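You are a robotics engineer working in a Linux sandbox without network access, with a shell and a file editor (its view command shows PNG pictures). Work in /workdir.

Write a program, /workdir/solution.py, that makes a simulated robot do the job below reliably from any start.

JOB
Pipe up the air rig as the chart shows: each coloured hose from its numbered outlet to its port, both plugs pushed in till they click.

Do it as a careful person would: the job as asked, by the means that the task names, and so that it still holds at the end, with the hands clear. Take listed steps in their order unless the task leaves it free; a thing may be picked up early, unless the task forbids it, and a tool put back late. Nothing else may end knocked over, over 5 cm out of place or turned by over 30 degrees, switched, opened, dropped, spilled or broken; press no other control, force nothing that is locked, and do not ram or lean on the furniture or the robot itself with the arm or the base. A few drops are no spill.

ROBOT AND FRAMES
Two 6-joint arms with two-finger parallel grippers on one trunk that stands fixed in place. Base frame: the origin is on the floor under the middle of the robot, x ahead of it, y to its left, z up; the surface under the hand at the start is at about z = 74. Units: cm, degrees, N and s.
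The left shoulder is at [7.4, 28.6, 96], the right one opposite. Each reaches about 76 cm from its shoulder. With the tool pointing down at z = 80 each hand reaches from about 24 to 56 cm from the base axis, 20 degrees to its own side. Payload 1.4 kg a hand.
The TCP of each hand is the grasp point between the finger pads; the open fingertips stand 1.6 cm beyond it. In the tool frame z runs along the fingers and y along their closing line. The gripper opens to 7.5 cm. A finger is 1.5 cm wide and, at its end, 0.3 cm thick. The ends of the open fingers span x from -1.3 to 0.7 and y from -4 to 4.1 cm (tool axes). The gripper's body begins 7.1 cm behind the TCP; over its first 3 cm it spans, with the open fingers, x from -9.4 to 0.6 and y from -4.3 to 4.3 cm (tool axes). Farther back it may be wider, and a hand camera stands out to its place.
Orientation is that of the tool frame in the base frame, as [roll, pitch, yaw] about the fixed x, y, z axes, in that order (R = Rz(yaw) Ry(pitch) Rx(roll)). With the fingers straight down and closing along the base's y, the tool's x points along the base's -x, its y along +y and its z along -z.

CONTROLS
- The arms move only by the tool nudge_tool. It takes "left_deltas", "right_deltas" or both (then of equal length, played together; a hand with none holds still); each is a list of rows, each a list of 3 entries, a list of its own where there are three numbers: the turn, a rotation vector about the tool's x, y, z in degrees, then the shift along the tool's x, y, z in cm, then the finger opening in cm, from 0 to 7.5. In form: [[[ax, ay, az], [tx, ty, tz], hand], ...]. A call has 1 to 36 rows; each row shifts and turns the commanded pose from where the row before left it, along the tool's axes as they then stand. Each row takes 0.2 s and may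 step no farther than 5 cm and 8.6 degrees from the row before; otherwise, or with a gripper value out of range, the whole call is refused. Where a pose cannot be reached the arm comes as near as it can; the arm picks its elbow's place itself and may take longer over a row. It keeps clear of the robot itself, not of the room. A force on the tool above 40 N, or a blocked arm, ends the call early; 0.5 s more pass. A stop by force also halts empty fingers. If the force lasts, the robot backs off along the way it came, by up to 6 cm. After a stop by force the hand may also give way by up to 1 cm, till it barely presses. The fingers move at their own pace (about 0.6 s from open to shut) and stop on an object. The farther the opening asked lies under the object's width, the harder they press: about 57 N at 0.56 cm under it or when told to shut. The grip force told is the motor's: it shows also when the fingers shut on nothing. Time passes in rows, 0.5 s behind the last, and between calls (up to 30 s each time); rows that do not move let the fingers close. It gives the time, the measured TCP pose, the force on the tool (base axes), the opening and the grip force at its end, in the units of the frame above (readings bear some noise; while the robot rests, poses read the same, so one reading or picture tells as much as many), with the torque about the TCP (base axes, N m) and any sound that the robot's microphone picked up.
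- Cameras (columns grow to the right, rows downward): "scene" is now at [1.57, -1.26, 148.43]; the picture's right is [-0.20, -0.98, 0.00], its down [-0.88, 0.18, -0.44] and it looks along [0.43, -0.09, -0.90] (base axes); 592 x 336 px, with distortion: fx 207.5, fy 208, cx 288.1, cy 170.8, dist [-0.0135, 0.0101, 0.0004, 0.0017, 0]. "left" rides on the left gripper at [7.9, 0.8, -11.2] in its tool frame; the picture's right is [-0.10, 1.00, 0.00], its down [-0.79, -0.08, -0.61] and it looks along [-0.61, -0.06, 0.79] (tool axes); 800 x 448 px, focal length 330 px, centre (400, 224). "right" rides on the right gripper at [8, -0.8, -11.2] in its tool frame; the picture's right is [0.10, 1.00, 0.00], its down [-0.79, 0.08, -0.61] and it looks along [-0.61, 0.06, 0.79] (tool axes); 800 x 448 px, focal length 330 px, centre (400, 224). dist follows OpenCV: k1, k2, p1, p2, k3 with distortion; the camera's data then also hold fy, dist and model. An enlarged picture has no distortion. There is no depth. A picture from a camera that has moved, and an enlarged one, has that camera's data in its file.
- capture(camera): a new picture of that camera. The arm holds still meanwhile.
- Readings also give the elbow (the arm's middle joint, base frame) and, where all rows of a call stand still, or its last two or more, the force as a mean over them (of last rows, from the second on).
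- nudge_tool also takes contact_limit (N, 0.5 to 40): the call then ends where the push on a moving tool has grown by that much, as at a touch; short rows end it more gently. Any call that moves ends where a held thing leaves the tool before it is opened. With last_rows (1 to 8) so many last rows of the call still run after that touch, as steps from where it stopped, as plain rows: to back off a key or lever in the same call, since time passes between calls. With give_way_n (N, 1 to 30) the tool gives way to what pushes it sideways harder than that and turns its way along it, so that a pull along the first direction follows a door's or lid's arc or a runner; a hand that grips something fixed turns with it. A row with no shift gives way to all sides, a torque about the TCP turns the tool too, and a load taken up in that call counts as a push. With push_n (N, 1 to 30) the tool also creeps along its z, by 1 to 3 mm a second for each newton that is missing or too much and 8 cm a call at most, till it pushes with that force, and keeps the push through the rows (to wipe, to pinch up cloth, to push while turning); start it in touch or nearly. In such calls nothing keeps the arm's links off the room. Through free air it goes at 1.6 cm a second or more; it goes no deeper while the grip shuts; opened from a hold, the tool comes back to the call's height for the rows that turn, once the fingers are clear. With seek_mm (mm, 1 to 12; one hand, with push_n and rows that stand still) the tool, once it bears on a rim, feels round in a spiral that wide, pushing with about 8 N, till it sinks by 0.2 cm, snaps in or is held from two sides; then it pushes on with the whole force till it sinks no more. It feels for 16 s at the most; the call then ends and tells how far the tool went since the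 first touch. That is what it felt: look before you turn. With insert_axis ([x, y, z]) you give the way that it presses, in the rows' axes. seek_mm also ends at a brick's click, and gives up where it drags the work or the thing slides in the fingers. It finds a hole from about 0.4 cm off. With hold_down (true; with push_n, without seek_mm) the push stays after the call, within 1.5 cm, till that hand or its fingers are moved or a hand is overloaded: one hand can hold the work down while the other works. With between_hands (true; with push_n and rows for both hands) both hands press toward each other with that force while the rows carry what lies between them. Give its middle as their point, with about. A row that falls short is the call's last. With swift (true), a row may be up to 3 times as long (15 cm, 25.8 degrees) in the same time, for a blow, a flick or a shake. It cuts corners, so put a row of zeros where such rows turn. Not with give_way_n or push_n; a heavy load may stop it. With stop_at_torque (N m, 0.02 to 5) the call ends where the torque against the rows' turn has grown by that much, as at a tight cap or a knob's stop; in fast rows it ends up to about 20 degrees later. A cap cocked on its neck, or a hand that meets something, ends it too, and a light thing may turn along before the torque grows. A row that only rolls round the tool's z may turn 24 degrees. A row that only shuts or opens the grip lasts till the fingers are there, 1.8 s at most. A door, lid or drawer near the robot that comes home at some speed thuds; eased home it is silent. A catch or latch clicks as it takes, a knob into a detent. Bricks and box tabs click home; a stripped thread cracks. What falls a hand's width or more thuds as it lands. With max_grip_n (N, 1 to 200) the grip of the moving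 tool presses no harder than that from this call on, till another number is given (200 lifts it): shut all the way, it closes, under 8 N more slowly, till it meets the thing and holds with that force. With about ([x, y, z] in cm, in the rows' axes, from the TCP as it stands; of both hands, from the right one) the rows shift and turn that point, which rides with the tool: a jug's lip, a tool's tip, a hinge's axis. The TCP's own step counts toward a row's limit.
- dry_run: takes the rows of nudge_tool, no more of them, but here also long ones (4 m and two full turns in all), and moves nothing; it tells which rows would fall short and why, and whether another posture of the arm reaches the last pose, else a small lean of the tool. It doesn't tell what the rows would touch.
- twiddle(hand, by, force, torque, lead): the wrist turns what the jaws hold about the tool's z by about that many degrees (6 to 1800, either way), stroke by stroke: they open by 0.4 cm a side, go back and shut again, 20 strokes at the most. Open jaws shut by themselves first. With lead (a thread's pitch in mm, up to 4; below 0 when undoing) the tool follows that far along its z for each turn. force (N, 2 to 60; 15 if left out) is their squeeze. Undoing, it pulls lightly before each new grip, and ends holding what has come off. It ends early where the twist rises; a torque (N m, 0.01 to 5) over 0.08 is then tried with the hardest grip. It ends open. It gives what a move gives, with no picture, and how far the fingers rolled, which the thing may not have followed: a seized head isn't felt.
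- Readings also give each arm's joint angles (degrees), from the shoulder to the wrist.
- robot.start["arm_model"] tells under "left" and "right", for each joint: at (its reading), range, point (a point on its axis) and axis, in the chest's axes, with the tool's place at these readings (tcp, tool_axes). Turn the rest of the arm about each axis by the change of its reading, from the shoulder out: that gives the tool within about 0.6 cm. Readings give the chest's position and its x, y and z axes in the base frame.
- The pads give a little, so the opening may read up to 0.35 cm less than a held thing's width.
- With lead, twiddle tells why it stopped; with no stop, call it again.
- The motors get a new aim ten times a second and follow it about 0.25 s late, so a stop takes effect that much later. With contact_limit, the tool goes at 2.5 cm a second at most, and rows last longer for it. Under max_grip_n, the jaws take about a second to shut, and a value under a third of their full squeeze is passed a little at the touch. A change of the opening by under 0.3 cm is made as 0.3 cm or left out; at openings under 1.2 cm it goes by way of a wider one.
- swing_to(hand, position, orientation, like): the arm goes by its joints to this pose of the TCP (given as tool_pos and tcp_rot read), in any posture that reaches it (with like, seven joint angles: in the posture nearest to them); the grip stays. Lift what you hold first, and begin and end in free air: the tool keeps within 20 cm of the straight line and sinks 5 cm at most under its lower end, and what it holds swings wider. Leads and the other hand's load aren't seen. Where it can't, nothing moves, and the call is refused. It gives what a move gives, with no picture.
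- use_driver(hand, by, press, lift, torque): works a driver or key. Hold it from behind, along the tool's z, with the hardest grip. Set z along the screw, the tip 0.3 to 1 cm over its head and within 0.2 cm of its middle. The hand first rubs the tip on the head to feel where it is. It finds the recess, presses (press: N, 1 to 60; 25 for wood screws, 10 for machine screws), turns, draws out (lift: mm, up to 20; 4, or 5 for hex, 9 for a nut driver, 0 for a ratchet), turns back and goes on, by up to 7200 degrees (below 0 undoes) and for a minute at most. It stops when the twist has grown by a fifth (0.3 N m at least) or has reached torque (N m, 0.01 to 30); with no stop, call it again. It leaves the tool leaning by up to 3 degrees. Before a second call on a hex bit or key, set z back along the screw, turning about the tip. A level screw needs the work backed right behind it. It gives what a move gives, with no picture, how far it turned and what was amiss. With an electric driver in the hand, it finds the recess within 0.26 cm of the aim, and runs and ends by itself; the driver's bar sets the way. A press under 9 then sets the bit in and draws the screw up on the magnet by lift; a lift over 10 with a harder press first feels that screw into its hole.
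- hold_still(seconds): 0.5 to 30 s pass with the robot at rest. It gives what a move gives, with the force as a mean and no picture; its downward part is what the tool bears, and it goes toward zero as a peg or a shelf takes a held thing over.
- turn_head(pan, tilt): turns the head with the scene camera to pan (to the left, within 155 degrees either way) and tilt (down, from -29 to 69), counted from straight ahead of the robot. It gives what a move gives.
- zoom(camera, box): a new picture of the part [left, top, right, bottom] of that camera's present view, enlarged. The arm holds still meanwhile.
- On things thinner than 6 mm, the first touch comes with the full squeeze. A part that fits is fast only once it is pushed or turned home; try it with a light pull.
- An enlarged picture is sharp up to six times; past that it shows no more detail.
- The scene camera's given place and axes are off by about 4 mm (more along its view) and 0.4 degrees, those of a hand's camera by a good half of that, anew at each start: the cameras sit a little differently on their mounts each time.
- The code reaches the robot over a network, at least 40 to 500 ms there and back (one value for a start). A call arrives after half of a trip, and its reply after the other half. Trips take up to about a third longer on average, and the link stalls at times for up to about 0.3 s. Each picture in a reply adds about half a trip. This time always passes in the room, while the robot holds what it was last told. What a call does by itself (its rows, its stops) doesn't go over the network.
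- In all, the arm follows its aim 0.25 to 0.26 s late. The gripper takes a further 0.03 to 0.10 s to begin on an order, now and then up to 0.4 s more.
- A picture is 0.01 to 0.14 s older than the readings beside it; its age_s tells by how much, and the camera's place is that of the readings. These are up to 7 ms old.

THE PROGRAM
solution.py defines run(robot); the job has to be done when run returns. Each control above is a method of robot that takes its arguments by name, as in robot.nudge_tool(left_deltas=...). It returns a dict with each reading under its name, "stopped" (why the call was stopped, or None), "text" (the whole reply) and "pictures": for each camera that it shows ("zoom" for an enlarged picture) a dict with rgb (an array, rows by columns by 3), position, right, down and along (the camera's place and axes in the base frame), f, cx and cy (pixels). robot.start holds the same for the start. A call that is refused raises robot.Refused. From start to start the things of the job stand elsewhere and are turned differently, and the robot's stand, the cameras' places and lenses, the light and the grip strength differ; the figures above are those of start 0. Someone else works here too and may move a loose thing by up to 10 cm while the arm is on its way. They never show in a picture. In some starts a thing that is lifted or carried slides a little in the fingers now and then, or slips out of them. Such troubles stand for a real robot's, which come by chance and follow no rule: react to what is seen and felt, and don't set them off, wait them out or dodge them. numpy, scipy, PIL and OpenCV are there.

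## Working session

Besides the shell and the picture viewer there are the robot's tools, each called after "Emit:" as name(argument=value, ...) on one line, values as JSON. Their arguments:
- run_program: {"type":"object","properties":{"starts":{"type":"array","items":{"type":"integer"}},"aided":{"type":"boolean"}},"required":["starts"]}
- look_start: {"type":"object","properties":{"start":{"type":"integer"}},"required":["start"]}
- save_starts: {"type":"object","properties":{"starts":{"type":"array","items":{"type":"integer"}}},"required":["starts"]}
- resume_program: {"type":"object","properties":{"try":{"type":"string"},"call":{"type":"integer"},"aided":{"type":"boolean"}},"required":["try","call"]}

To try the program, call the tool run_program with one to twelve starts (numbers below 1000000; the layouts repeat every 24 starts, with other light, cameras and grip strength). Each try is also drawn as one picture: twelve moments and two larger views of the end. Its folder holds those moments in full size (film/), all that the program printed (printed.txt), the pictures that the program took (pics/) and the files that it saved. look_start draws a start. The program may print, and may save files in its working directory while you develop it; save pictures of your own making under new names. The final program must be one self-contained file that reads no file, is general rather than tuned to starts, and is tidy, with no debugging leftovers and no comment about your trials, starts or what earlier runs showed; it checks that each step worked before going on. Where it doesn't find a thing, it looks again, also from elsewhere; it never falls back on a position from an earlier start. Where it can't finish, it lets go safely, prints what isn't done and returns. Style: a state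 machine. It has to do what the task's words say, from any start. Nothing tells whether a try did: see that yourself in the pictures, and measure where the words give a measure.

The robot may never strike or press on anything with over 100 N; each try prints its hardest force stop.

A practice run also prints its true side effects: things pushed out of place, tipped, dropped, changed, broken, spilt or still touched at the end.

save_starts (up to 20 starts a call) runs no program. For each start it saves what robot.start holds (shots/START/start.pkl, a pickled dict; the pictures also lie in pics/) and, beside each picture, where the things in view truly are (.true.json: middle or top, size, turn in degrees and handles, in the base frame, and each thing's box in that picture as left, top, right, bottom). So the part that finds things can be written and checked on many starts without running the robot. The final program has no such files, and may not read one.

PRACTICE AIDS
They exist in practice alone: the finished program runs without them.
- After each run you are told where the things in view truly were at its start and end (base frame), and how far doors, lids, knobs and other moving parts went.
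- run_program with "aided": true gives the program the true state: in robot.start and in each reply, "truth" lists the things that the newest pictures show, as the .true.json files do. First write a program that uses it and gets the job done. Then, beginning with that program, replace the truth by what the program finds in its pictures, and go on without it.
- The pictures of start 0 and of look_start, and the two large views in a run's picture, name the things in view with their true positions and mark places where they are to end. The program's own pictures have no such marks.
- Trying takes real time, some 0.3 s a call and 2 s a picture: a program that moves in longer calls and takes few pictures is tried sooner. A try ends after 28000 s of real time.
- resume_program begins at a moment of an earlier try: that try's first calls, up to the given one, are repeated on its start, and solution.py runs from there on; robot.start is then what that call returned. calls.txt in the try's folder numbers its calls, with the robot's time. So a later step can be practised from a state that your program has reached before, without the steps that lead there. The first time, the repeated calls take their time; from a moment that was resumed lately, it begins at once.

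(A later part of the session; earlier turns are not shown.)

Emit:
run_program(starts=[44,45,42,38,46,47,34,24], aided=false)

```text
start 44: the program ran to its end; ended at 1464 s after 868 calls; force stops 0; side effects: none; picture: runs/031_start44/film.png
truly, at the start (base frame, cm): blue air hose middle [29.6, 14.4, 74.3]; blue hose plug middle [41.4, 15.9, 74.6], turned -100.0 degrees; blue hose plug middle [40.2, 8.8, 74.6], turned -100.0 degrees; red air hose middle [33.0, -4.1, 74.3]; red hose plug middle [44.9, -2.8, 74.6], turned -102.0 degrees; red hose plug middle [43.4, -9.9, 74.6], turned -102.0 degrees; yellow air hose middle [30.9, 34.1, 74.4]; yellow hose plug middle [40.0, 44.0, 74.6], turned -57.0 degrees; yellow hose plug middle [44.0, 38.1, 74.6], turned -58.0 degrees; black air hose middle [27.9, 28.0, 74.4]; black hose plug middle [40.5, 30.8, 74.7], turned -92.0 degrees; black hose plug middle [37.3, 20.0, 74.6], turned -111.0 degrees; green air hose middle [31.9, -26.0, 74.3]; green hose plug middle [43.8, -19.3, 74.6], turned -76.0 degrees; green hose plug middle [45.6, -26.3, 74.6], turned -76.0 degrees; air chart middle [73.5, 21.0, 87.3], turned -96.0 degrees
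truly, at the end (base frame, cm): blue air hose middle [36.8, 26.8, 75.9]; blue hose plug middle [47.4, 23.2, 77.6], turned -91.0 degrees; blue hose plug middle [47.4, 28.8, 77.6], turned -90.0 degrees; red air hose middle [38.0, 26.5, 76.2]; red hose plug middle [47.4, 19.4, 77.6], turned -91.0 degrees; red hose plug middle [47.4, 33.8, 77.6], turned -89.0 degrees; yellow air hose middle [39.5, 3.7, 76.7]; yellow hose plug middle [47.4, 15.6, 77.6], turned -89.0 degrees; yellow hose plug middle [47.4, -4.8, 77.6], turned -91.0 degrees; black air hose middle [37.9, 4.1, 76.8]; black hose plug middle [47.4, 1.8, 77.6], turned -90.0 degrees; black hose plug middle [47.4, 11.8, 77.6], turned -89.0 degrees; green air hose middle [36.2, -0.7, 76.6]; green hose plug middle [47.4, -9.8, 77.6], turned -90.0 degrees; green hose plug middle [47.4, 8.0, 77.6], turned -90.0 degrees
calls 868 t 1464.4 cpu 60.3 llll+++++..+l+RRhlll++.+ 10

start 45: the program ran to its end; ended at 1241 s after 722 calls; force stops 0; side effects: none; picture: runs/031_start45/film.png
truly, at the start (base frame, cm): blue air hose middle [32.1, -5.2, 74.5]; blue hose plug middle [44.8, -2.1, 74.6], turned -89.0 degrees; blue hose plug middle [41.9, -10.6, 74.6], turned -95.0 degrees; red air hose middle [25.8, -4.3, 74.3]; red hose plug middle [36.8, 0.5, 74.6], turned -84.0 degrees; red hose plug middle [37.5, -6.5, 74.6], turned -85.0 degrees; yellow air hose middle [37.6, 27.7, 74.3]; yellow hose plug middle [47.8, 36.1, 74.6], turned -61.0 degrees; yellow hose plug middle [51.4, 29.8, 74.6], turned -61.0 degrees; black air hose middle [29.8, 17.4, 74.3]; black hose plug middle [40.4, 22.7, 74.6], turned -81.0 degrees; black hose plug middle [41.6, 15.6, 74.6], turned -81.0 degrees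; green air hose middle [29.2, -23.4, 74.3]; green hose plug middle [42.4, -26.9, 74.6], turned -120.0 degrees; green hose plug middle [38.8, -33.1, 74.6], turned -120.0 degrees
truly, at the end (base frame, cm): blue air hose middle [36.8, 16.9, 76.0]; blue hose plug middle [47.4, 13.2, 77.6], turned -90.0 degrees; blue hose plug middle [47.4, 18.8, 77.6], turned -90.0 degrees; red air hose middle [38.0, 16.6, 76.2]; red hose plug middle [47.4, 9.4, 77.6], turned -90.0 degrees; red hose plug middle [47.4, 23.8, 77.6], turned -90.0 degrees; yellow air hose middle [37.9, -5.5, 76.8]; yellow hose plug middle [47.4, 5.6, 77.6], turned -90.0 degrees; yellow hose plug middle [47.4, -14.8, 77.6], turned 104.0 degrees; black air hose middle [37.7, -4.7, 76.0]; black hose plug middle [47.4, -8.2, 77.6], turned -90.0 degrees; black hose plug middle [47.4, 1.8, 77.6], turned -90.0 degrees; green air hose middle [36.3, -10.7, 76.6]; green hose plug middle [47.4, -19.8, 77.6], turned -90.0 degrees; green hose plug middle [47.4, -2.0, 77.6], turned -90.0 degrees
calls 722 t 1240.8 cpu 48.0 lll++++ll+l++l+.++ 10

start 42: the program ran to its end; ended at 1248 s after 684 calls; force stops 1, the hardest at 40 N; side effects: none; picture: runs/031_start42/film.png
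truly, at the start (base frame, cm): blue air hose middle [29.3, -2.8, 74.3]; blue hose plug middle [40.8, 0.4, 74.6], turned -92.0 degrees; blue hose plug middle [40.5, -6.8, 74.6], turned -92.0 degrees; red air hose middle [28.5, -17.8, 74.3]; red hose plug middle [39.4, -13.0, 74.6], turned -84.0 degrees; red hose plug middle [40.2, -20.2, 74.6], turned -84.0 degrees; yellow air hose middle [36.1, 31.3, 74.3]; yellow hose plug middle [49.7, 29.9, 74.6], turned -111.0 degrees; yellow hose plug middle [47.1, 23.2, 74.6], turned -111.0 degrees; black air hose middle [32.6, 12.1, 74.3]; black hose plug middle [44.6, 12.5, 74.6], turned -105.0 degrees; black hose plug middle [42.6, 5.5, 74.6], turned -105.0 degrees; green air hose middle [28.6, -35.8, 74.3]; green hose plug middle [39.8, -27.9, 74.6], turned -70.0 degrees; green hose plug middle [42.3, -34.7, 74.6], turned -70.0 degrees; air chart middle [70.7, -8.7, 87.3], turned -93.0 degrees
truly, at the end (base frame, cm): blue air hose middle [36.8, 11.5, 76.0]; blue hose plug middle [47.4, 8.2, 77.6], turned -90.0 degrees; blue hose plug middle [47.4, 13.8, 77.6], turned -90.0 degrees; red air hose middle [38.1, 11.5, 76.3]; red hose plug middle [47.4, 4.4, 77.6], turned -90.0 degrees; red hose plug middle [47.4, 18.8, 77.6], turned -90.0 degrees; yellow air hose middle [35.2, -10.3, 75.7]; yellow hose plug middle [47.4, 0.6, 77.6], turned -90.0 degrees; yellow hose plug middle [47.4, -19.8, 77.6], turned -90.0 degrees; black air hose middle [37.3, -8.0, 76.0]; black hose plug middle [47.4, -13.2, 77.6], turned -90.0 degrees; black hose plug middle [47.4, -3.2, 77.6], turned -90.0 degrees; green air hose middle [36.2, -17.1, 76.2]; green hose plug middle [47.4, -24.8, 77.6], turned -90.0 degrees; green hose plug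 middle [47.4, -7.0, 77.6], turned -90.0 degrees
calls 684 t 1247.5 cpu 47.1 llll+++.+....+++h+++ 10

start 38: the program ran to its end; ended at 1129 s after 661 calls; force stops 0; side effects: none; picture: runs/031_start38/film.png
truly, at the start (base frame, cm): blue air hose middle [32.3, 4.2, 74.3]; blue hose plug middle [44.2, 4.7, 74.6], turned -105.0 degrees; blue hose plug middle [42.3, -2.2, 74.6], turned -105.0 degrees; red air hose middle [28.0, -9.7, 74.3]; red hose plug middle [39.8, -7.5, 74.6], turned -97.0 degrees; red hose plug middle [38.9, -14.7, 74.6], turned -97.0 degrees; yellow air hose middle [43.0, 42.9, 74.3]; yellow hose plug middle [56.6, 42.2, 74.6], turned -108.0 degrees; yellow hose plug middle [54.4, 35.4, 74.6], turned -108.0 degrees; black air hose middle [33.7, 18.3, 74.3]; black hose plug middle [44.4, 23.6, 74.6], turned -81.0 degrees; black hose plug middle [45.5, 16.5, 74.6], turned -81.0 degrees; green air hose middle [45.0, -22.9, 74.3]; green hose plug middle [59.2, -23.8, 74.7], turned -124.0 degrees; green hose plug middle [55.0, -29.6, 74.6], turned -125.0 degrees
truly, at the end (base frame, cm): blue air hose middle [36.8, 16.8, 76.0]; blue hose plug middle [47.4, 13.2, 77.6], turned -90.0 degrees; blue hose plug middle [47.4, 18.8, 77.6], turned -90.0 degrees; red air hose middle [38.0, 16.6, 76.2]; red hose plug middle [47.4, 9.4, 77.6], turned -90.0 degrees; red hose plug middle [47.4, 23.8, 77.6], turned -89.0 degrees; yellow air hose middle [37.3, -4.9, 76.2]; yellow hose plug middle [47.4, -14.8, 77.6], turned -91.0 degrees; yellow hose plug middle [47.4, 5.6, 77.6], turned -90.0 degrees; black air hose middle [37.3, -3.3, 75.8]; black hose plug middle [47.4, -8.2, 77.6], turned -90.0 degrees; black hose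 plug middle [47.4, 1.8, 77.6], turned -90.0 degrees; green air hose middle [37.2, -11.8, 76.1]; green hose plug middle [47.4, -19.8, 77.6], turned -91.0 degrees; green hose plug middle [47.4, -2.0, 77.6], turned -90.0 degrees
calls 661 t 1129.1 cpu 40.5 ll+++++++l+Rh.++ 10

start 46: the program ran to its end; ended at 2182 s after 1267 calls; force stops 1, the hardest at 40 N; side effects: none; picture: runs/031_start46/film.png
truly, at the start (base frame, cm): blue air hose middle [33.6, -1.5, 74.5]; blue hose plug middle [44.2, 3.4, 74.6], turned -81.0 degrees; blue hose plug middle [45.3, -3.7, 74.6], turned -81.0 degrees; red air hose middle [31.1, -18.1, 74.3]; red hose plug middle [42.1, -13.7, 74.6], turned -86.0 degrees; red hose plug middle [42.7, -20.8, 74.6], turned -86.0 degrees; yellow air hose middle [31.3, 26.5, 74.3]; yellow hose plug middle [43.8, 32.0, 74.6], turned -82.0 degrees; yellow hose plug middle [44.8, 24.9, 74.6], turned -82.0 degrees; black air hose middle [28.0, 9.0, 74.3]; black hose plug middle [39.9, 8.2, 74.6], turned -111.0 degrees; black hose plug middle [37.3, 1.5, 74.6], turned -111.0 degrees; green air hose middle [55.9, -36.4, 74.3]; green hose plug middle [67.5, -28.5, 74.6], turned -76.0 degrees; green hose plug middle [69.2, -35.5, 74.6], turned -76.0 degrees
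truly, at the end (base frame, cm): blue air hose middle [37.6, 2.3, 76.0]; blue hose plug middle [47.4, 8.8, 77.6], turned -89.0 degrees; blue hose plug middle [47.4, 3.1, 77.6], turned -88.0 degrees; red air hose middle [36.4, 6.4, 76.4]; red hose plug middle [47.4, 13.8, 77.6], turned -89.0 degrees; red hose plug middle [47.4, -0.6, 77.6], turned -90.0 degrees; yellow air hose middle [30.3, 30.6, 74.3]; yellow hose plug middle [41.4, 39.1, 74.6], turned -79.0 degrees; yellow hose plug middle [44.8, 25.0, 74.6], turned -95.0 degrees; black air hose middle [38.4, -8.7, 75.9]; black hose plug middle [41.4, -11.9, 75.0], turned -110.0 degrees; black hose plug middle [47.2, -18.1, 77.6], turned 79.0 degrees; green air hose middle [55.9, -36.4, 74.3]; green hose plug middle [67.5, -28.5, 74.6], turned -76.0 degrees; green hose plug middle [69.2, -35.5, 74.6], turned -76.0 degrees
calls 1267 t 2182.3 cpu 85.5 lll+.+.+hRPlhPl..WPlh......Pl......Plh.....WPlh+RRhW.WPlRhRPl++ 5

start 47: the program ran to its end; ended at 1258 s after 600 calls; force stops 1, the hardest at 40 N; side effects: none; picture: runs/031_start47/film.png
truly, at the start (base frame, cm): blue air hose middle [34.2, 0.8, 74.3]; blue hose plug middle [45.6, 4.2, 74.6], turned -90.0 degrees; blue hose plug middle [45.5, -3.0, 74.6], turned -90.0 degrees; red air hose middle [31.6, -17.0, 74.3]; red hose plug middle [40.3, -8.9, 74.6], turned -65.0 degrees; red hose plug middle [43.4, -15.4, 74.6], turned -65.0 degrees; yellow air hose middle [44.3, 27.9, 74.3]; yellow hose plug middle [53.6, 37.2, 74.6], turned -54.0 degrees; black air hose middle [29.9, 10.0, 74.3]; black hose plug middle [40.4, 15.8, 74.6], turned -78.0 degrees; black hose plug middle [41.8, 8.8, 74.6], turned -78.0 degrees;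 green air hose middle [57.0, -37.0, 74.3]; green hose plug middle [65.8, -26.6, 74.6], turned -55.0 degrees; green hose plug middle [69.9, -32.5, 74.6], turned -55.0 degrees
truly, at the end (base frame, cm): blue air hose middle [36.7, 16.7, 76.5]; blue hose plug middle [47.4, 13.2, 77.6], turned -90.0 degrees; blue hose plug middle [47.4, 18.8, 77.6], turned -90.0 degrees; red air hose middle [38.0, 16.4, 76.5]; red hose plug middle [47.4, 9.4, 77.6], turned -90.0 degrees; red hose plug middle [47.4, 23.8, 77.6], turned -90.0 degrees; yellow air hose middle [40.5, 17.6, 75.9]; yellow hose plug middle [47.4, 5.6, 77.6], turned -90.0 degrees; yellow hose plug middle [51.5, 30.2, 74.7], turned -38.0 degrees; black air hose middle [36.2, -3.1, 75.9]; black hose plug middle [47.4, 1.8, 77.6], turned -90.0 degrees; black hose plug middle [47.4, -8.2, 77.6], turned -90.0 degrees; green air hose middle [36.5, -11.1, 76.0]; green hose plug middle [47.4, -19.8, 77.6], turned -90.0 degrees; green hose plug middle [47.4, -2.0, 77.6], turned -90.0 degrees
calls 600 t 1257.7 cpu 41.1 lRPll+l++++++++ 9

start 34: the program ran to its end; ended at 1599 s after 803 calls; force stops 0; side effects: none; picture: runs/031_start34/film.png
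truly, at the start (base frame, cm): blue air hose middle [37.8, 5.6, 74.3]; blue hose plug middle [50.4, 5.6, 74.6], turned -125.0 degrees; blue hose plug middle [46.3, -0.3, 74.6], turned -125.0 degrees; red air hose middle [36.8, -5.4, 74.3]; red hose plug middle [48.6, -7.3, 74.6], turned -117.0 degrees; red hose plug middle [45.3, -13.7, 74.6], turned -117.0 degrees; yellow air hose middle [36.8, 21.2, 74.3]; yellow hose plug middle [48.7, 27.9, 74.6], turned -76.0 degrees; yellow hose plug middle [50.4, 20.9, 74.6], turned -76.0 degrees; black air hose middle [30.1, 12.1, 74.4]; black hose plug middle [40.8, 16.3, 74.7], turned -84.0 degrees; black hose plug middle [42.1, 10.1, 74.6], turned -85.0 degrees; green air hose middle [43.2, -35.9, 74.3]; green hose plug middle [52.3, -25.7, 74.6], turned -57.0 degrees; green hose plug middle [56.3, -31.7, 74.6], turned -57.0 degrees
truly, at the end (base frame, cm): blue air hose middle [41.9, 16.8, 76.1]; blue hose plug middle [52.4, 13.2, 77.6], turned -90.0 degrees; blue hose plug middle [52.4, 18.8, 77.6], turned -90.0 degrees; red air hose middle [43.0, 16.4, 76.2]; red hose plug middle [52.4, 9.4, 77.6], turned -90.0 degrees; red hose plug middle [52.4, 23.8, 77.6], turned -89.0 degrees; yellow air hose middle [42.3, -4.9, 76.2]; yellow hose plug middle [52.4, -14.8, 77.6], turned -91.0 degrees; yellow hose plug middle [52.4, 5.6, 77.6], turned -90.0 degrees; black air hose middle [42.4, -3.3, 75.8]; black hose plug middle [52.4, -8.2, 77.6], turned -90.0 degrees; black hose plug middle [52.4, 1.8, 77.6], turned -90.0 degrees; green air hose middle [41.5, -11.0, 76.2]; green hose plug middle [52.4, -19.8, 77.6], turned -90.0 degrees; green hose plug middle [52.4, -2.0, 77.6], turned -90.0 degrees
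calls 803 t 1598.9 cpu 56.0 lllllll+.++++++l+l++ 10

start 24: the program ran to its end; ended at 1169 s after 666 calls; force stops 1, the hardest at 40 N; side effects: none; picture: runs/031_start24/film.png
truly, at the start (base frame, cm): blue air hose middle [27.2, -10.3, 74.3]; blue hose plug middle [37.5, -4.2, 74.6], turned -77.0 degrees; blue hose plug middle [39.2, -11.2, 74.6], turned -77.0 degrees; red air hose middle [30.0, -24.5, 74.3]; red hose plug middle [41.3, -20.8, 74.6], turned -90.0 degrees; red hose plug middle [41.4, -28.0, 74.6], turned -90.0 degrees; yellow air hose middle [29.3, 15.0, 74.3]; yellow hose plug middle [42.3, 19.2, 74.6], turned -87.0 degrees; yellow hose plug middle [42.6, 12.0, 74.6], turned -87.0 degrees; black air hose middle [33.9, 1.0, 74.3]; black hose plug middle [44.9, 2.7, 74.6], turned -89.0 degrees; black hose plug middle [45.0, -4.5, 74.6], turned -89.0 degrees; green air hose middle [42.5, -37.7, 74.3]; green hose plug middle [56.1, -39.2, 74.6], turned -112.0 degrees; green hose plug middle [53.5, -45.9, 74.6], turned -112.0 degrees
truly, at the end (base frame, cm): blue air hose middle [36.8, 6.8, 76.1]; blue hose plug middle [47.4, 3.2, 77.6], turned -90.0 degrees; blue hose plug middle [47.4, 8.8, 77.6], turned -90.0 degrees; red air hose middle [38.1, 6.5, 76.2]; red hose plug middle [47.4, -0.6, 77.6], turned -90.0 degrees; red hose plug middle [47.4, 13.8, 77.6], turned -89.0 degrees; yellow air hose middle [37.3, -14.6, 76.2]; yellow hose plug middle [47.4, -24.8, 77.6], turned -90.0 degrees; yellow hose plug middle [47.4, -4.4, 77.6], turned -90.0 degrees; black air hose middle [37.5, -13.0, 75.8]; black hose plug middle [47.4, -18.2, 77.6], turned -91.0 degrees; black hose plug middle [47.4, -8.2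, 77.6], turned -90.0 degrees; green air hose middle [37.8, -18.4, 77.1]; green hose plug middle [47.4, -12.0, 77.6], turned -90.0 degrees; green hose plug middle [47.4, -29.8, 77.6], turned -91.0 degrees
calls 666 t 1169.2 cpu 45.8 lllll+++++++++.+ 10
```

```bash
cd /workdir && cat runs/031_start47/dbg.txt | cut -c1-220 | grep -v "^    F\|^    ->" | tail -60
```

```text
#0 call 53 t 102 n=9 cpu 0.1 left black [38.21 15.81] h11 t30 o3.0  -> (array([38., 34.]), 0)
  settled 0.24 [ 0.13 -0.08  0.19]
#1 call 88 t 174 n=8 cpu 0.1 left black [37.16 15.45] h-30 t30 o3.0  -> (array([35., 38.]), -30)
  settled 0.24 [ 0.13 -0.04  0.19]
  TEXT 103 lay nudge_tool [] stopped in row 5 (left hand): the force on the tool passed its limit at 40 N (the readings are from after the 
Trouble: a move was stopped: stopped in row 5 (left hand): the force on the tool passed its limit at 40 N (the readings are from after the stop); the commanded pose is now the measured one
  > recover 103
  > put_back 103
#2 call 127 t 254 n=10 cpu 0.1 left black [37.23 15.69] h-30 t30 o3.0  -> (array([35., 37.]), -15)
  settled 0.20 [ 0.06 -0.05  0.18]
#3 call 160 t 323 n=9 cpu 0.0 left blue [43.45  4.53] h-1 t35 o3.0  -> 1
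  settled 0.29 [ 0.06 -0.09  0.27]
  held [-0.42 -0.    1.49] pitch -0.1 score 0.52 hole [ 0.05 -0.04] tip [-1.81 -0.16 -0.16]
    poke 0 [0.23 0.1  0.2 ] lead [0.11 0.21]
The blue plug has clicked into 1
#4 call 204 t 416 n=8 cpu 0.1 right blue [42.8  -1.66] h-24 t39 o3.0  -> (array([40., -2.]), -45)
  settled 0.42 [0.14 0.15 0.36]
#5 call 238 t 484 n=8 cpu 0.0 left blue [39.78 -1.54] h-44 t30 o3.0  -> LID DOWN
  settled 0.31 [ 0.08 -0.13  0.28]
  held [-0.22 -0.01  1.21] pitch -0.3 score 0.49 hole [ 0.06 -0.09] tip [-2.   -0.18  0.19]
    poke 0 [-0.04  0.04  0.08] lead [0.08 0.02]
The blue plug has clicked into LID DOWN
#6 call 283 t 577 n=7 cpu 0.0 left red [38.26 -8.93] h25 t30 o3.0  -> 2
  settled 0.44 [ 0.1  -0.27  0.33]
  held [-0.13  0.01  1.12] pitch -0.0 score 0.50 hole [ 0.03 -0.03] tip [-2.27  0.02  0.05]
    poke 0 [0.16 0.08 0.22] lead [-0.04  0.15]
The red plug has clicked into 2
#7 call 325 t 669 n=6 cpu 0.0 left red [38.35 -9.86] h-47 t30 o3.0  -> LID UP
  settled 0.35 [ 0.02 -0.16  0.31]
  held [-0.02  0.02  1.12] pitch -0.1 score 0.48 hole [ 0.13 -0.09] tip [-2.25 -0.21  0.09]
    poke 0 [0.13 0.04 0.22] lead [0.09 0.12]
The red plug has clicked into LID UP
#8 call 371 t 768 n=5 cpu 0.1 left black [33.27 34.64] h-49 t30 o2.2  -> 4
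  settled 0.23 [-0.   -0.03  0.23]
  held [-0.47 -0.02  1.32] pitch 3.9 score 0.42 hole [-0.03  0.01] tip [-1.91  0.2   0.06]
    poke 0 [0.33 0.06 0.19] lead [-0.21  0.3 ]
The black plug has clicked into 4
#9 call 413 t 858 n=4 cpu 0.0 right black r0.4 p-7 [30.45 17.51] h103 t30 o2.6  -> CLAMP SHUT
  settled 0.32 [-0.05 -0.    0.32]
  held [ 0.08 -0.03  0.39] pitch -4.0 score 0.41 hole [-0.01 -0.07] tip [-2.85 -0.22  0.36]
    poke 0 [ 0.13 -0.12  0.24] lead [0.2 0.2]
The black plug has clicked into CLAMP SHUT
#10 call 454 t 947 n=3 cpu 0.1 left yellow [51.6  37.48] h35 t30 o3.0  -> 3
  settled 0.26 [0.15 0.01 0.21]
  held [-0.41 -0.02  1.41] pitch 0.5 score 0.49 hole [-0.   -0.03] tip [-1.85  0.09 -0.13]
    poke 0 [0.24 0.09 0.23] lead [-0.11  0.24]
The yellow plug has clicked into 3
#11 call 495 t 1035 n=2 cpu 0.5 right green [ 63.56 -26.73] h35 t30 o3.0  -> SWING HOME
  settled 0.31 [0.3  0.01 0.07]
  held [-0.39  0.    1.44] pitch -0.6 score 0.40 hole [-0.05 -0.13] tip [-1.82  0.04 -0.06]
    poke 0 [ 0.34 -0.09  0.18] lead [0.02 0.19]
The green plug has clicked into SWING HOME
#12 call 540 t 1130 n=2 cpu 0.0 right green [ 51.89 -33.59] h-0 t30 o3.0  -> 5
  settled 0.14 [ 0.08 -0.08  0.08]
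  held [-0.47  0.    1.36] pitch -0.4 score 0.41 hole [0.03 0.  ] tip [-1.88 -0.29 -0.25]
    poke 0 [ 0.23 -0.11  0.17] lead [0.28 0.35]
The green plug has clicked into 5
#13 call 581 t 1219 n=1 cpu 1.0 None
#14 call 598 t 1250 n=1 cpu 1.0 None
Not done: no plug has clicked into SWING OVER
```

```bash
cd /workdir && cat runs/031_start46/dbg.txt | cut -c1-200 | head -170
```

```text
rig [48.14 -4.47 -0.12] 2 [array([ 0.06,  0.01,  0.03, -0.07, -0.2 ,  0.14]), array([ 0.15, -0.12,  0.09,  0.06, -0.02, -0.43])]
chart 36 {'blue': ('1', 'LID DOWN'), 'red': ('2', 'LID UP'), 'yellow': ('3', 'SWING OVER'), 'black': ('4', 'CLAMP SHUT'), 'green': ('5', 'SWING HOME')}
#0 call 53 t 81 n=8 cpu 0.1 left yellow [42.76 31.84] h8 t30 o3.0  -> (array([40., 39.]), 0)
  settled 0.11 [-0.01 -0.04  0.11]
#1 call 87 t 137 n=8 cpu 0.1 right red [ 41.81 -21.01] h5 t30 o3.0  -> (array([ 40., -39.]), 0)
  settled 0.24 [0.13 0.09 0.18]
#2 call 120 t 191 n=8 cpu 0.1 right red [ 38.72 -19.  ] h37 t30 o3.0  -> (array([ 40., -43.]), 15)
  settled 0.27 [ 0.15 -0.    0.22]
#3 call 153 t 246 n=8 cpu 0.1 left black [38.88  8.68] h-23 t30 o3.0  -> 4
  settled 0.29 [ 0.14 -0.12  0.23]
  held [-0.17  0.01  1.17] pitch -0.9 score 0.43 hole [-0.12  0.16] tip [-2.28  0.33 -0.33]
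    poke 0 [0.15 0.1  0.22] lead [-0.21  0.28]
    F 12 [1.01 0.21 0.42] [-2.  -9.2 -1.1]      -> [0.87 0.26 0.23]
    F 21 [1.84 0.5  0.37] [-31.6  15.4   0.7]  SNAP    -> [1.46 0.3  0.23]
    -> [ 1.05 -0.17  0.2 ]
    F 12 [1.57 0.26 0.27] [-14.9   2.2   1.4]      -> [1.42 0.25 0.22]
The black plug has clicked into 4
#4 call 195 t 318 n=7 cpu 0.1 right black [38.27  0.05] h26 t30 o3.0  -> CLAMP SHUT
  settled 0.70 [0.01 0.05 0.7 ]
  held [-0.06  0.05  1.5 ] pitch 0.0 score 0.43 hole [ 0.01 -0.13] tip [-1.94  0.17 -0.04]
    poke 0 [-0.06 -0.1  -0.02] lead [-0.13 -0.03]
    F 12 [ 0.18 -0.03  0.14] [-14.8  -2.5   1.6]      -> [-0.13 -0.14 -0.01]
  held [-0.07  0.05  1.48] pitch 0.0 score 0.42 hole [ 0.01 -0.12] tip [-1.77  0.09  0.36]
    poke 1 [ 0.15 -0.05  0.25] lead [-0.03  0.13]
    F 12 [1.01 0.01 0.46] [-19.5  -3.3   0.9]      -> [ 0.7  -0.09  0.31]
    F 21 [1.42 0.11 0.46] [-0.9  1.4 -0.4] STOP SNAP    -> [1.23 0.04 0.34]
    -> [1.2  0.13 0.3 ]
    F 12 [ 1.57 -0.03  0.45] [-23.1  -2.8   3.4]      -> [ 1.29 -0.08  0.33]
The black plug has clicked into CLAMP SHUT
#5 call 244 t 402 n=6 cpu 0.0 right blue [38.29  2.61] h63 t30 o3.0  -> LID DOWN
  settled 0.39 [-0.02 -0.    0.39]
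  held [0.07 0.05 0.85] pitch -1.1 score 0.49 hole [0.18 0.22] tip [-2.64 -0.47 -0.37]
    poke 0 [-0.26 -0.14 -0.02] lead [0.34 0.4 ]
    F 12 [ 0.05 -0.29  0.1 ] [-4.6 10.7 -1. ]      -> [-0.2  -0.36 -0.13]
  held [-0.09  0.05  1.08] pitch -0.2 score 0.49 hole [0.14 0.21] tip [-1.85  0.14  0.24]
    poke 1 [ 0.24 -0.06  0.18] lead [0.48 0.55]
    F 12 [ 1.08 -0.19  0.32] [-2.2 11.7 -1.1]      -> [ 0.92 -0.24  0.2 ]
    F 21 [ 1.92 -0.39  0.27] [-26.3  -7.6   0.9]  SNAP    -> [ 1.51 -0.29  0.2 ]
    -> [1.14 0.17 0.14]
    F 12 [1.28 0.04 0.2 ] [-0.2 -0.6 -0.4] STOP     -> [1.25 0.01 0.14]
The blue plug has clicked into LID DOWN
#6 call 293 t 490 n=5 cpu 0.5 left blue [33.1  -3.47] h-103 t15 o2.5 HOSE -> (array([32.04,  4.87]), -154)
  settled 0.36 [-0.09  0.06  0.35]
#7 call 324 t 542 n=5 cpu 0.1 right blue [ 34.62 -12.48] h-54 t30 o2.2  -> 1
  settled 1.10 [0.39 0.03 1.02]
Trouble: the plug has left the fingers
  > recover 337
#8 call 358 t 595 n=5 cpu 0.1 right blue [41.8  -5.43] h-18 t30 o3.0  -> 1
  settled 0.63 [0.38 0.26 0.42]
  held [0.25 0.02 0.91] pitch 6.6 score 0.31 hole [0. 0.] tip [-4.08 -6.54 -1.33]
  > put_back 373
#9 call 396 t 659 n=5 cpu 0.4 right blue [35.61 -3.81] h-17 t15 o2.5 HOSE -> (array([30.05,  2.52]), -53)
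  settled 0.36 [0.07 0.03 0.35]
#10 call 431 t 718 n=5 cpu 0.0 right blue [38.51 -4.45] h-34 t30 o2.2  -> 1
  settled 0.37 [0.1  0.08 0.34]
  TEXT 441 take_plug nudge_tool [] stopped in row 1 (right hand): the force on the tool passed its limit at 40 N (the readings are from after the
  held [-0.4   0.    1.55] pitch 2.9 score 0.20 hole [0. 0.] tip [-2.76 -4.16 -1.31]
  > put_back 446
#11 call 470 t 782 n=5 cpu 0.0 right blue [38.19 -5.62] h-24 t30 o2.1  -> 1
  settled 0.44 [0.22 0.2  0.31]
  held [-0.4   0.07  1.25] pitch -2.7 score 0.39 hole [0. 0.] tip [-2.33 -2.26 -0.75]
    poke 0 [-0.33 -1.34 -0.31] lead [2.32 0.8 ]
    F 12 [-0.13 -2.28 -0.62] [-0.2  0.2  0.1] STOP     -> [-0.37 -2.51 -0.76]
  held [-0.73  0.07  1.65] pitch -2.1 score 0.36 hole [0. 0.] tip [-1.72 -0.68  0.11]
    poke 1 [ 0.09 -0.62  0.08] lead [3.67 1.24]
    F 12 [ 0.36 -1.72 -0.57] [ 0.4 -0.2  0. ] STOP     -> [ 0.12 -1.95 -0.74]
  held [-0.75  0.06  1.68] pitch -2.0 score 0.35 hole [0. 0.] tip [-1.63 -0.27  0.16]
    poke 2 [ 0.1  -0.23  0.24] lead [4.29 1.29]
    F 12 [ 0.46 -1.41 -0.69] [-0.1  1.4  0.1] STOP     -> [ 0.36 -1.5  -0.78]
    F 21 [ 0.58 -1.45 -0.56] [-0.3  3.1 -0.8] STOP     -> [ 0.43 -1.58 -0.72]
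    F 22 [ 0.58 -1.6  -0.73] [-0.2 -0.6 -0.8] STOP     -> [ 0.47 -1.65 -0.8 ]
    F 23 [ 0.62 -1.66 -0.74] [ 0.2  0.6 -1.8] STOP     -> [ 0.47 -1.68 -0.81]
    F 23 [ 1.13 -1.93 -0.42] [-33.7 -12.9  -1. ]      -> [ 0.59 -1.82 -0.7 ]
  > withdraw 512
  > put_back 513
#12 call 537 t 903 n=5 cpu 0.7 right blue [32.5  -2.12] h-26 t15 o2.5 HOSE -> (array([30.34, -3.51]), -51)
  settled 0.50 [0.23 0.15 0.41]
#13 call 571 t 958 n=5 cpu 0.1 right blue [36.16 -7.44] h-43 t30 o3.0  -> 1
  settled 0.34 [-0.07 -0.05  0.33]
  held [0.05 0.02 0.62] pitch -4.8 score 0.39 hole [0. 0.] tip [-2.94 -1.68 -0.42]
    poke 0 [-0.53 -1.45 -0.41] lead [1.75 0.69]
    F 12 [-0.44 -2.   -0.63] [ 0.3 -0.2  0.1] STOP     -> [-0.65 -2.2  -0.75]
  held [-0.06  0.03  0.82] pitch -4.1 score 0.36 hole [0. 0.] tip [-2.36 -0.72  0.2 ]
    poke 1 [-0.5  -0.85 -0.1 ] lead [3.19 1.24]
    F 12 [-0.24 -1.84 -0.72] [0.2 1.  0. ] STOP     -> [-0.52 -2.13 -0.9 ]
  held [-0.2   0.07  0.98] pitch -3.9 score 0.36 hole [0. 0.] tip [-2.25 -0.51  0.25]
    poke 2 [-0.32 -0.68 -0.04] lead [4.04 1.46]
    F 12 [-0.04 -1.77 -0.74] [-0.7  0.   0.6] STOP     -> [-0.28 -2.01 -0.89]
  held [-0.29  0.05  1.16] pitch -3.5 score 0.33 hole [0. 0.] tip [-2.11 -0.43  0.44]
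    poke 3 [-0.17 -0.45  0.33] lead [4.72 1.64]
    F 12 [ 0.11 -1.79 -0.62] [-0.1  0.4 -0.2] STOP     -> [-0.05 -1.95 -0.73]
  held [-0.23  0.05  1.07] pitch -3.7 score 0.36 hole [0. 0.] tip [-2.15 -0.25  0.12]
    poke 4 [-0.25 -0.37 -0.16] lead [5.17 1.63]
    F 12 [ 0.04 -1.7  -0.88] [ 0.4 -0.1 -0.2] STOP     -> [-0.19 -1.93 -0.99]
  held [-0.21  0.06  1.07] pitch -3.8 score 0.36 hole [0. 0.] tip [-2.19 -0.14  0.26]
    poke 5 [-0.29 -0.24  0.09] lead [5.54 1.73]
    F 12 [ 0.01 -1.64 -0.83] [ 0.4  0.1 -1.1] STOP     -> [-0.26 -1.91 -1.  ]
  held [-0.29  0.06  1.13] pitch -3.6 score 0.34 hole [0. 0.] tip [-2.04 -0.11  0.3 ]
    poke 6 [-0.2  -0.15  0.19] lead [5.97 1.76]
    F 12 [ 0.1  -1.66 -0.82] [ 0.6  0.2 -0.1] STOP     -> [-0.13 -1.89 -0.95]
  held [-0.42  0.07  1.29] pitch -3.6 score 0.34 hole [0. 0.] tip [ 0.07 -1.88 -1.02]
  > put_back 627
#14 call 651 t 1108 n=5 cpu 0.0 right blue [37.38 -6.17] h-34 t30 o2.0  -> 1
  settled 0.33 [-0.03  0.02  0.33]
  held [-0.22  0.03  0.94] pitch -5.6 score 0.35 hole [0. 0.] tip [-2.5  -1.42 -0.64]
    poke 0 [-0.25 -1.31 -0.39] lead [1.44 0.72]
    F 12 [-0.28 -1.67 -0.57] [0.7 0.6 0.1] STOP     -> [-0.44 -1.87 -0.66]
  held [-0.21  0.05  0.91] pitch -5.5 score 0.36 hole [0. 0.] tip [-2.26 -0.62  0.16]
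    poke 1 [-0.39 -0.82 -0.05] lead [2.76 1.24]
    F 12 [-0.18 -1.53 -0.62] [ 0.7  0.7 -0.5] STOP     -> [-0.44 -1.79 -0.8 ]
  held [-0.33  0.04  1.16] pitch -5.0 score 0.33 hole [0. 0.] tip [-2.09 -0.47  0.2 ]
    poke 2 [-0.24 -0.52  0.18] lead [3.57 1.42]
    F 12 [-0.01 -1.61 -0.66] [0.4 0.4 0.7] STOP     -> [-0.25 -1.85 -0.8 ]
  held [-0.38  0.07  1.14] pitch -5.0 score 0.32 hole [0. 0.] tip [-2.17 -0.34  0.39]
    poke 3 [-0.23 -0.42  0.26] lead [4.1  1.37]
    F 12 [ 0.06 -1.47 -0.5 ] [ 0.7  1.2 -0.3] STOP     -> [-0.14 -1.67 -0.68]
  held [-0.37  0.05  1.12] pitch -5.0 score 0.33 hole [0. 0.] tip [-2.15 -0.29  0.08]
    poke 4 [-0.26 -0.31 -0.13] lead [4.52 1.44]
    F 12 [ 0.03 -1.56 -0.81] [-0.5  0.7  0. ] STOP     -> [-0.19 -1.78 -0.96]
  held [-0.24  0.06  1.  ] pitch -5.2 score 0.33 hole [0. 0.] tip [-2.24 -0.18  0.23]
    poke 5 [-0.41 -0.21 -0.05] lead [4.83 1.5 ]
    F 12 [-0.17 -1.56 -0.75] [-0.3  1.   0.7] STOP     -> [-0.38 -1.78 -0.88]
  held [-0.31  0.06  1.07] pitch -4.5 score 0.32 hole [0. 0.] tip [-2.17 -0.11  0.4 ]
    poke 6 [-0.35 -0.23  0.14] lead [5.25 1.68]
    F 12 [-0.04 -1.5  -0.65] [-1.6  1.  -0.7] STOP     -> [-0.27 -1.73 -0.8 ]
  held [-0.53  0.07  1.36] pitch -4.5 score 0.32 hole [0. 0.] tip [ 0.07 -1.73 -0.92]
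  > put_back 705
#15 call 729 t 1254 n=5 cpu 0.7 right blue [31.2  -1.76] h-29 t15 o2.5 HOSE -> (array([28.81, -1.62]), -55)
  settled 0.58 [0.26 0.26 0.44]
#16 call 763 t 1309 n=5 cpu 0.0 right blue r0.3 p3 [37.07 -5.18] h-31 t30 o2.4  -> 1
  settled 0.13 [-0.04  0.12  0.03]
  held [-0.69  0.09  1.39] pitch -0.4 score 0.36 hole [0. 0.] tip [-1.96 -1.24 -0.48]
    poke 0 [ 0.14 -0.73  0.11] lead [1.28 0.65]
    F 12 [ 0.16 -0.89 -0.04] [0.1 1.  0.1] STOP     -> [ 0.   -1.13 -0.14]
  held [-0.47  0.07  1.18] pitch -0.9 score 0.34 hole [0. 0.] tip [-2.12 -0.09 -0.09]
    poke 1 [-0.14 -0.43 -0.19] lead [2.01 0.67]
    F 12 [-0.09 -0.84 -0.38] [ 0.7  0.  -0.3] STOP     -> [-0.22 -0.97 -0.49]
  held [-0.58  0.03  1.32] pitch -0.7 score 0.34 hole [0. 0.] tip [-1.89  0.03  0.21]
    poke 2 [ 0.01 -0.31  0.05] lead [2.45 0.98]
    F 12 [ 0.08 -0.82 -0.55] [ 0.2  1.6 -0.3] STOP     -> [-0.05 -0.95 -0.67]
  held [-0.49  0.05  1.14] pitch -0.3 score 0.35 hole [0. 0.] tip [-2.06  0.17  0.46]
    poke 3 [-0.17 -0.08  0.28] lead [2.75 1.06]
    F 12 [-0.03 -0.63 -0.3 ] [ 0.6 -0.2 -0.4] STOP     -> [-0.23 -0.83 -0.42]
  TEXT 800 align nudge_tool ['heard: pop'] 
  held [-0.49  0.06  1.14] pitch -0.4 score 0.37 hole [ 0.56 -0.01] tip [-2.17  0.38  0.22]
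    poke 4 [-0.12  0.46 -0.01] lead [2.83 1.12]
    F 12 [ 0.32 -0.   -0.32] [-4.1 10.6 -3.4]      -> [ 0.02 -0.21 -0.54]
  held [-0.48  0.04  1.18] pitch 0.0 score 0.38 hole [0.53 0.  ] tip [-1.93  0.71  0.27]
    poke 5 [-0.11  0.53  0.23] lead [2.37 1.06]
    F 12 [ 0.34  0.07 -0.01] [-3.5 10.9 -2. ]      -> [ 0.05 -0.16 -0.25]
    F 21 [ 0.15 -0.07 -0.09] [ 0.8  2.5 -2.7] STOP     -> [-0.05 -0.25 -0.28]
    F 22 [ 0.14 -0.37 -0.23] [ 0.2  0.8 -1.1] STOP     -> [-0.03 -0.44 -0.33]
    F 23 [ 0.16 -0.53 -0.27] [ 0.9  0.3 -0.7] STOP     -> [-0.03 -0.6  -0.42]
    F 23 [ 0.68 -0.98  0.02] [-34.6 -11.9   0.6]      -> [ 0.09 -0.83 -0.18]
  > withdraw 820
  > put_back 821
  SHOWN [('4', False)]
#17 call 845 t 1462 n=6 cpu 1.5 right blue r1.0 p-7 [29.3  -1.18] h-46 t15 o2.5 HOSE -> (array([33.31, -7.36]), -69)
  settled 0.57 [0.18 0.26 0.47]
  SHOWN [('4', False)]
#18 call 878 t 1518 n=6 cpu 0.0 right blue [41.47 -6.33] h5 t30 o2.8  -> 1
  settled 0.41 [0.1  0.04 0.4 ]
  held [0.16 0.05 0.43] pitch -18.1 score 0.50 hole [0.2  0.13] tip [-3.14 -0.76 -0.97]
    poke 0 [ 0.02 -0.13  0.11] lead [0.59 0.54]
    F 12 [ 0.8  -0.29  0.25] [-6.   6.  -1.5]      -> [ 0.65 -0.31  0.09]
    F 21 [ 1.46 -0.39  0.25] [-26.  -10.    3.1]  SNAP    -> [ 1.24 -0.34  0.1 ]
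    -> [0.9  0.12 0.05]
    F 12 [ 1.29 -0.24  0.18] [-9.3  4.7  0.2]      -> [ 1.21 -0.3   0.09]
The blue plug has clicked into 1
  SHOWN [('4', False)]
```

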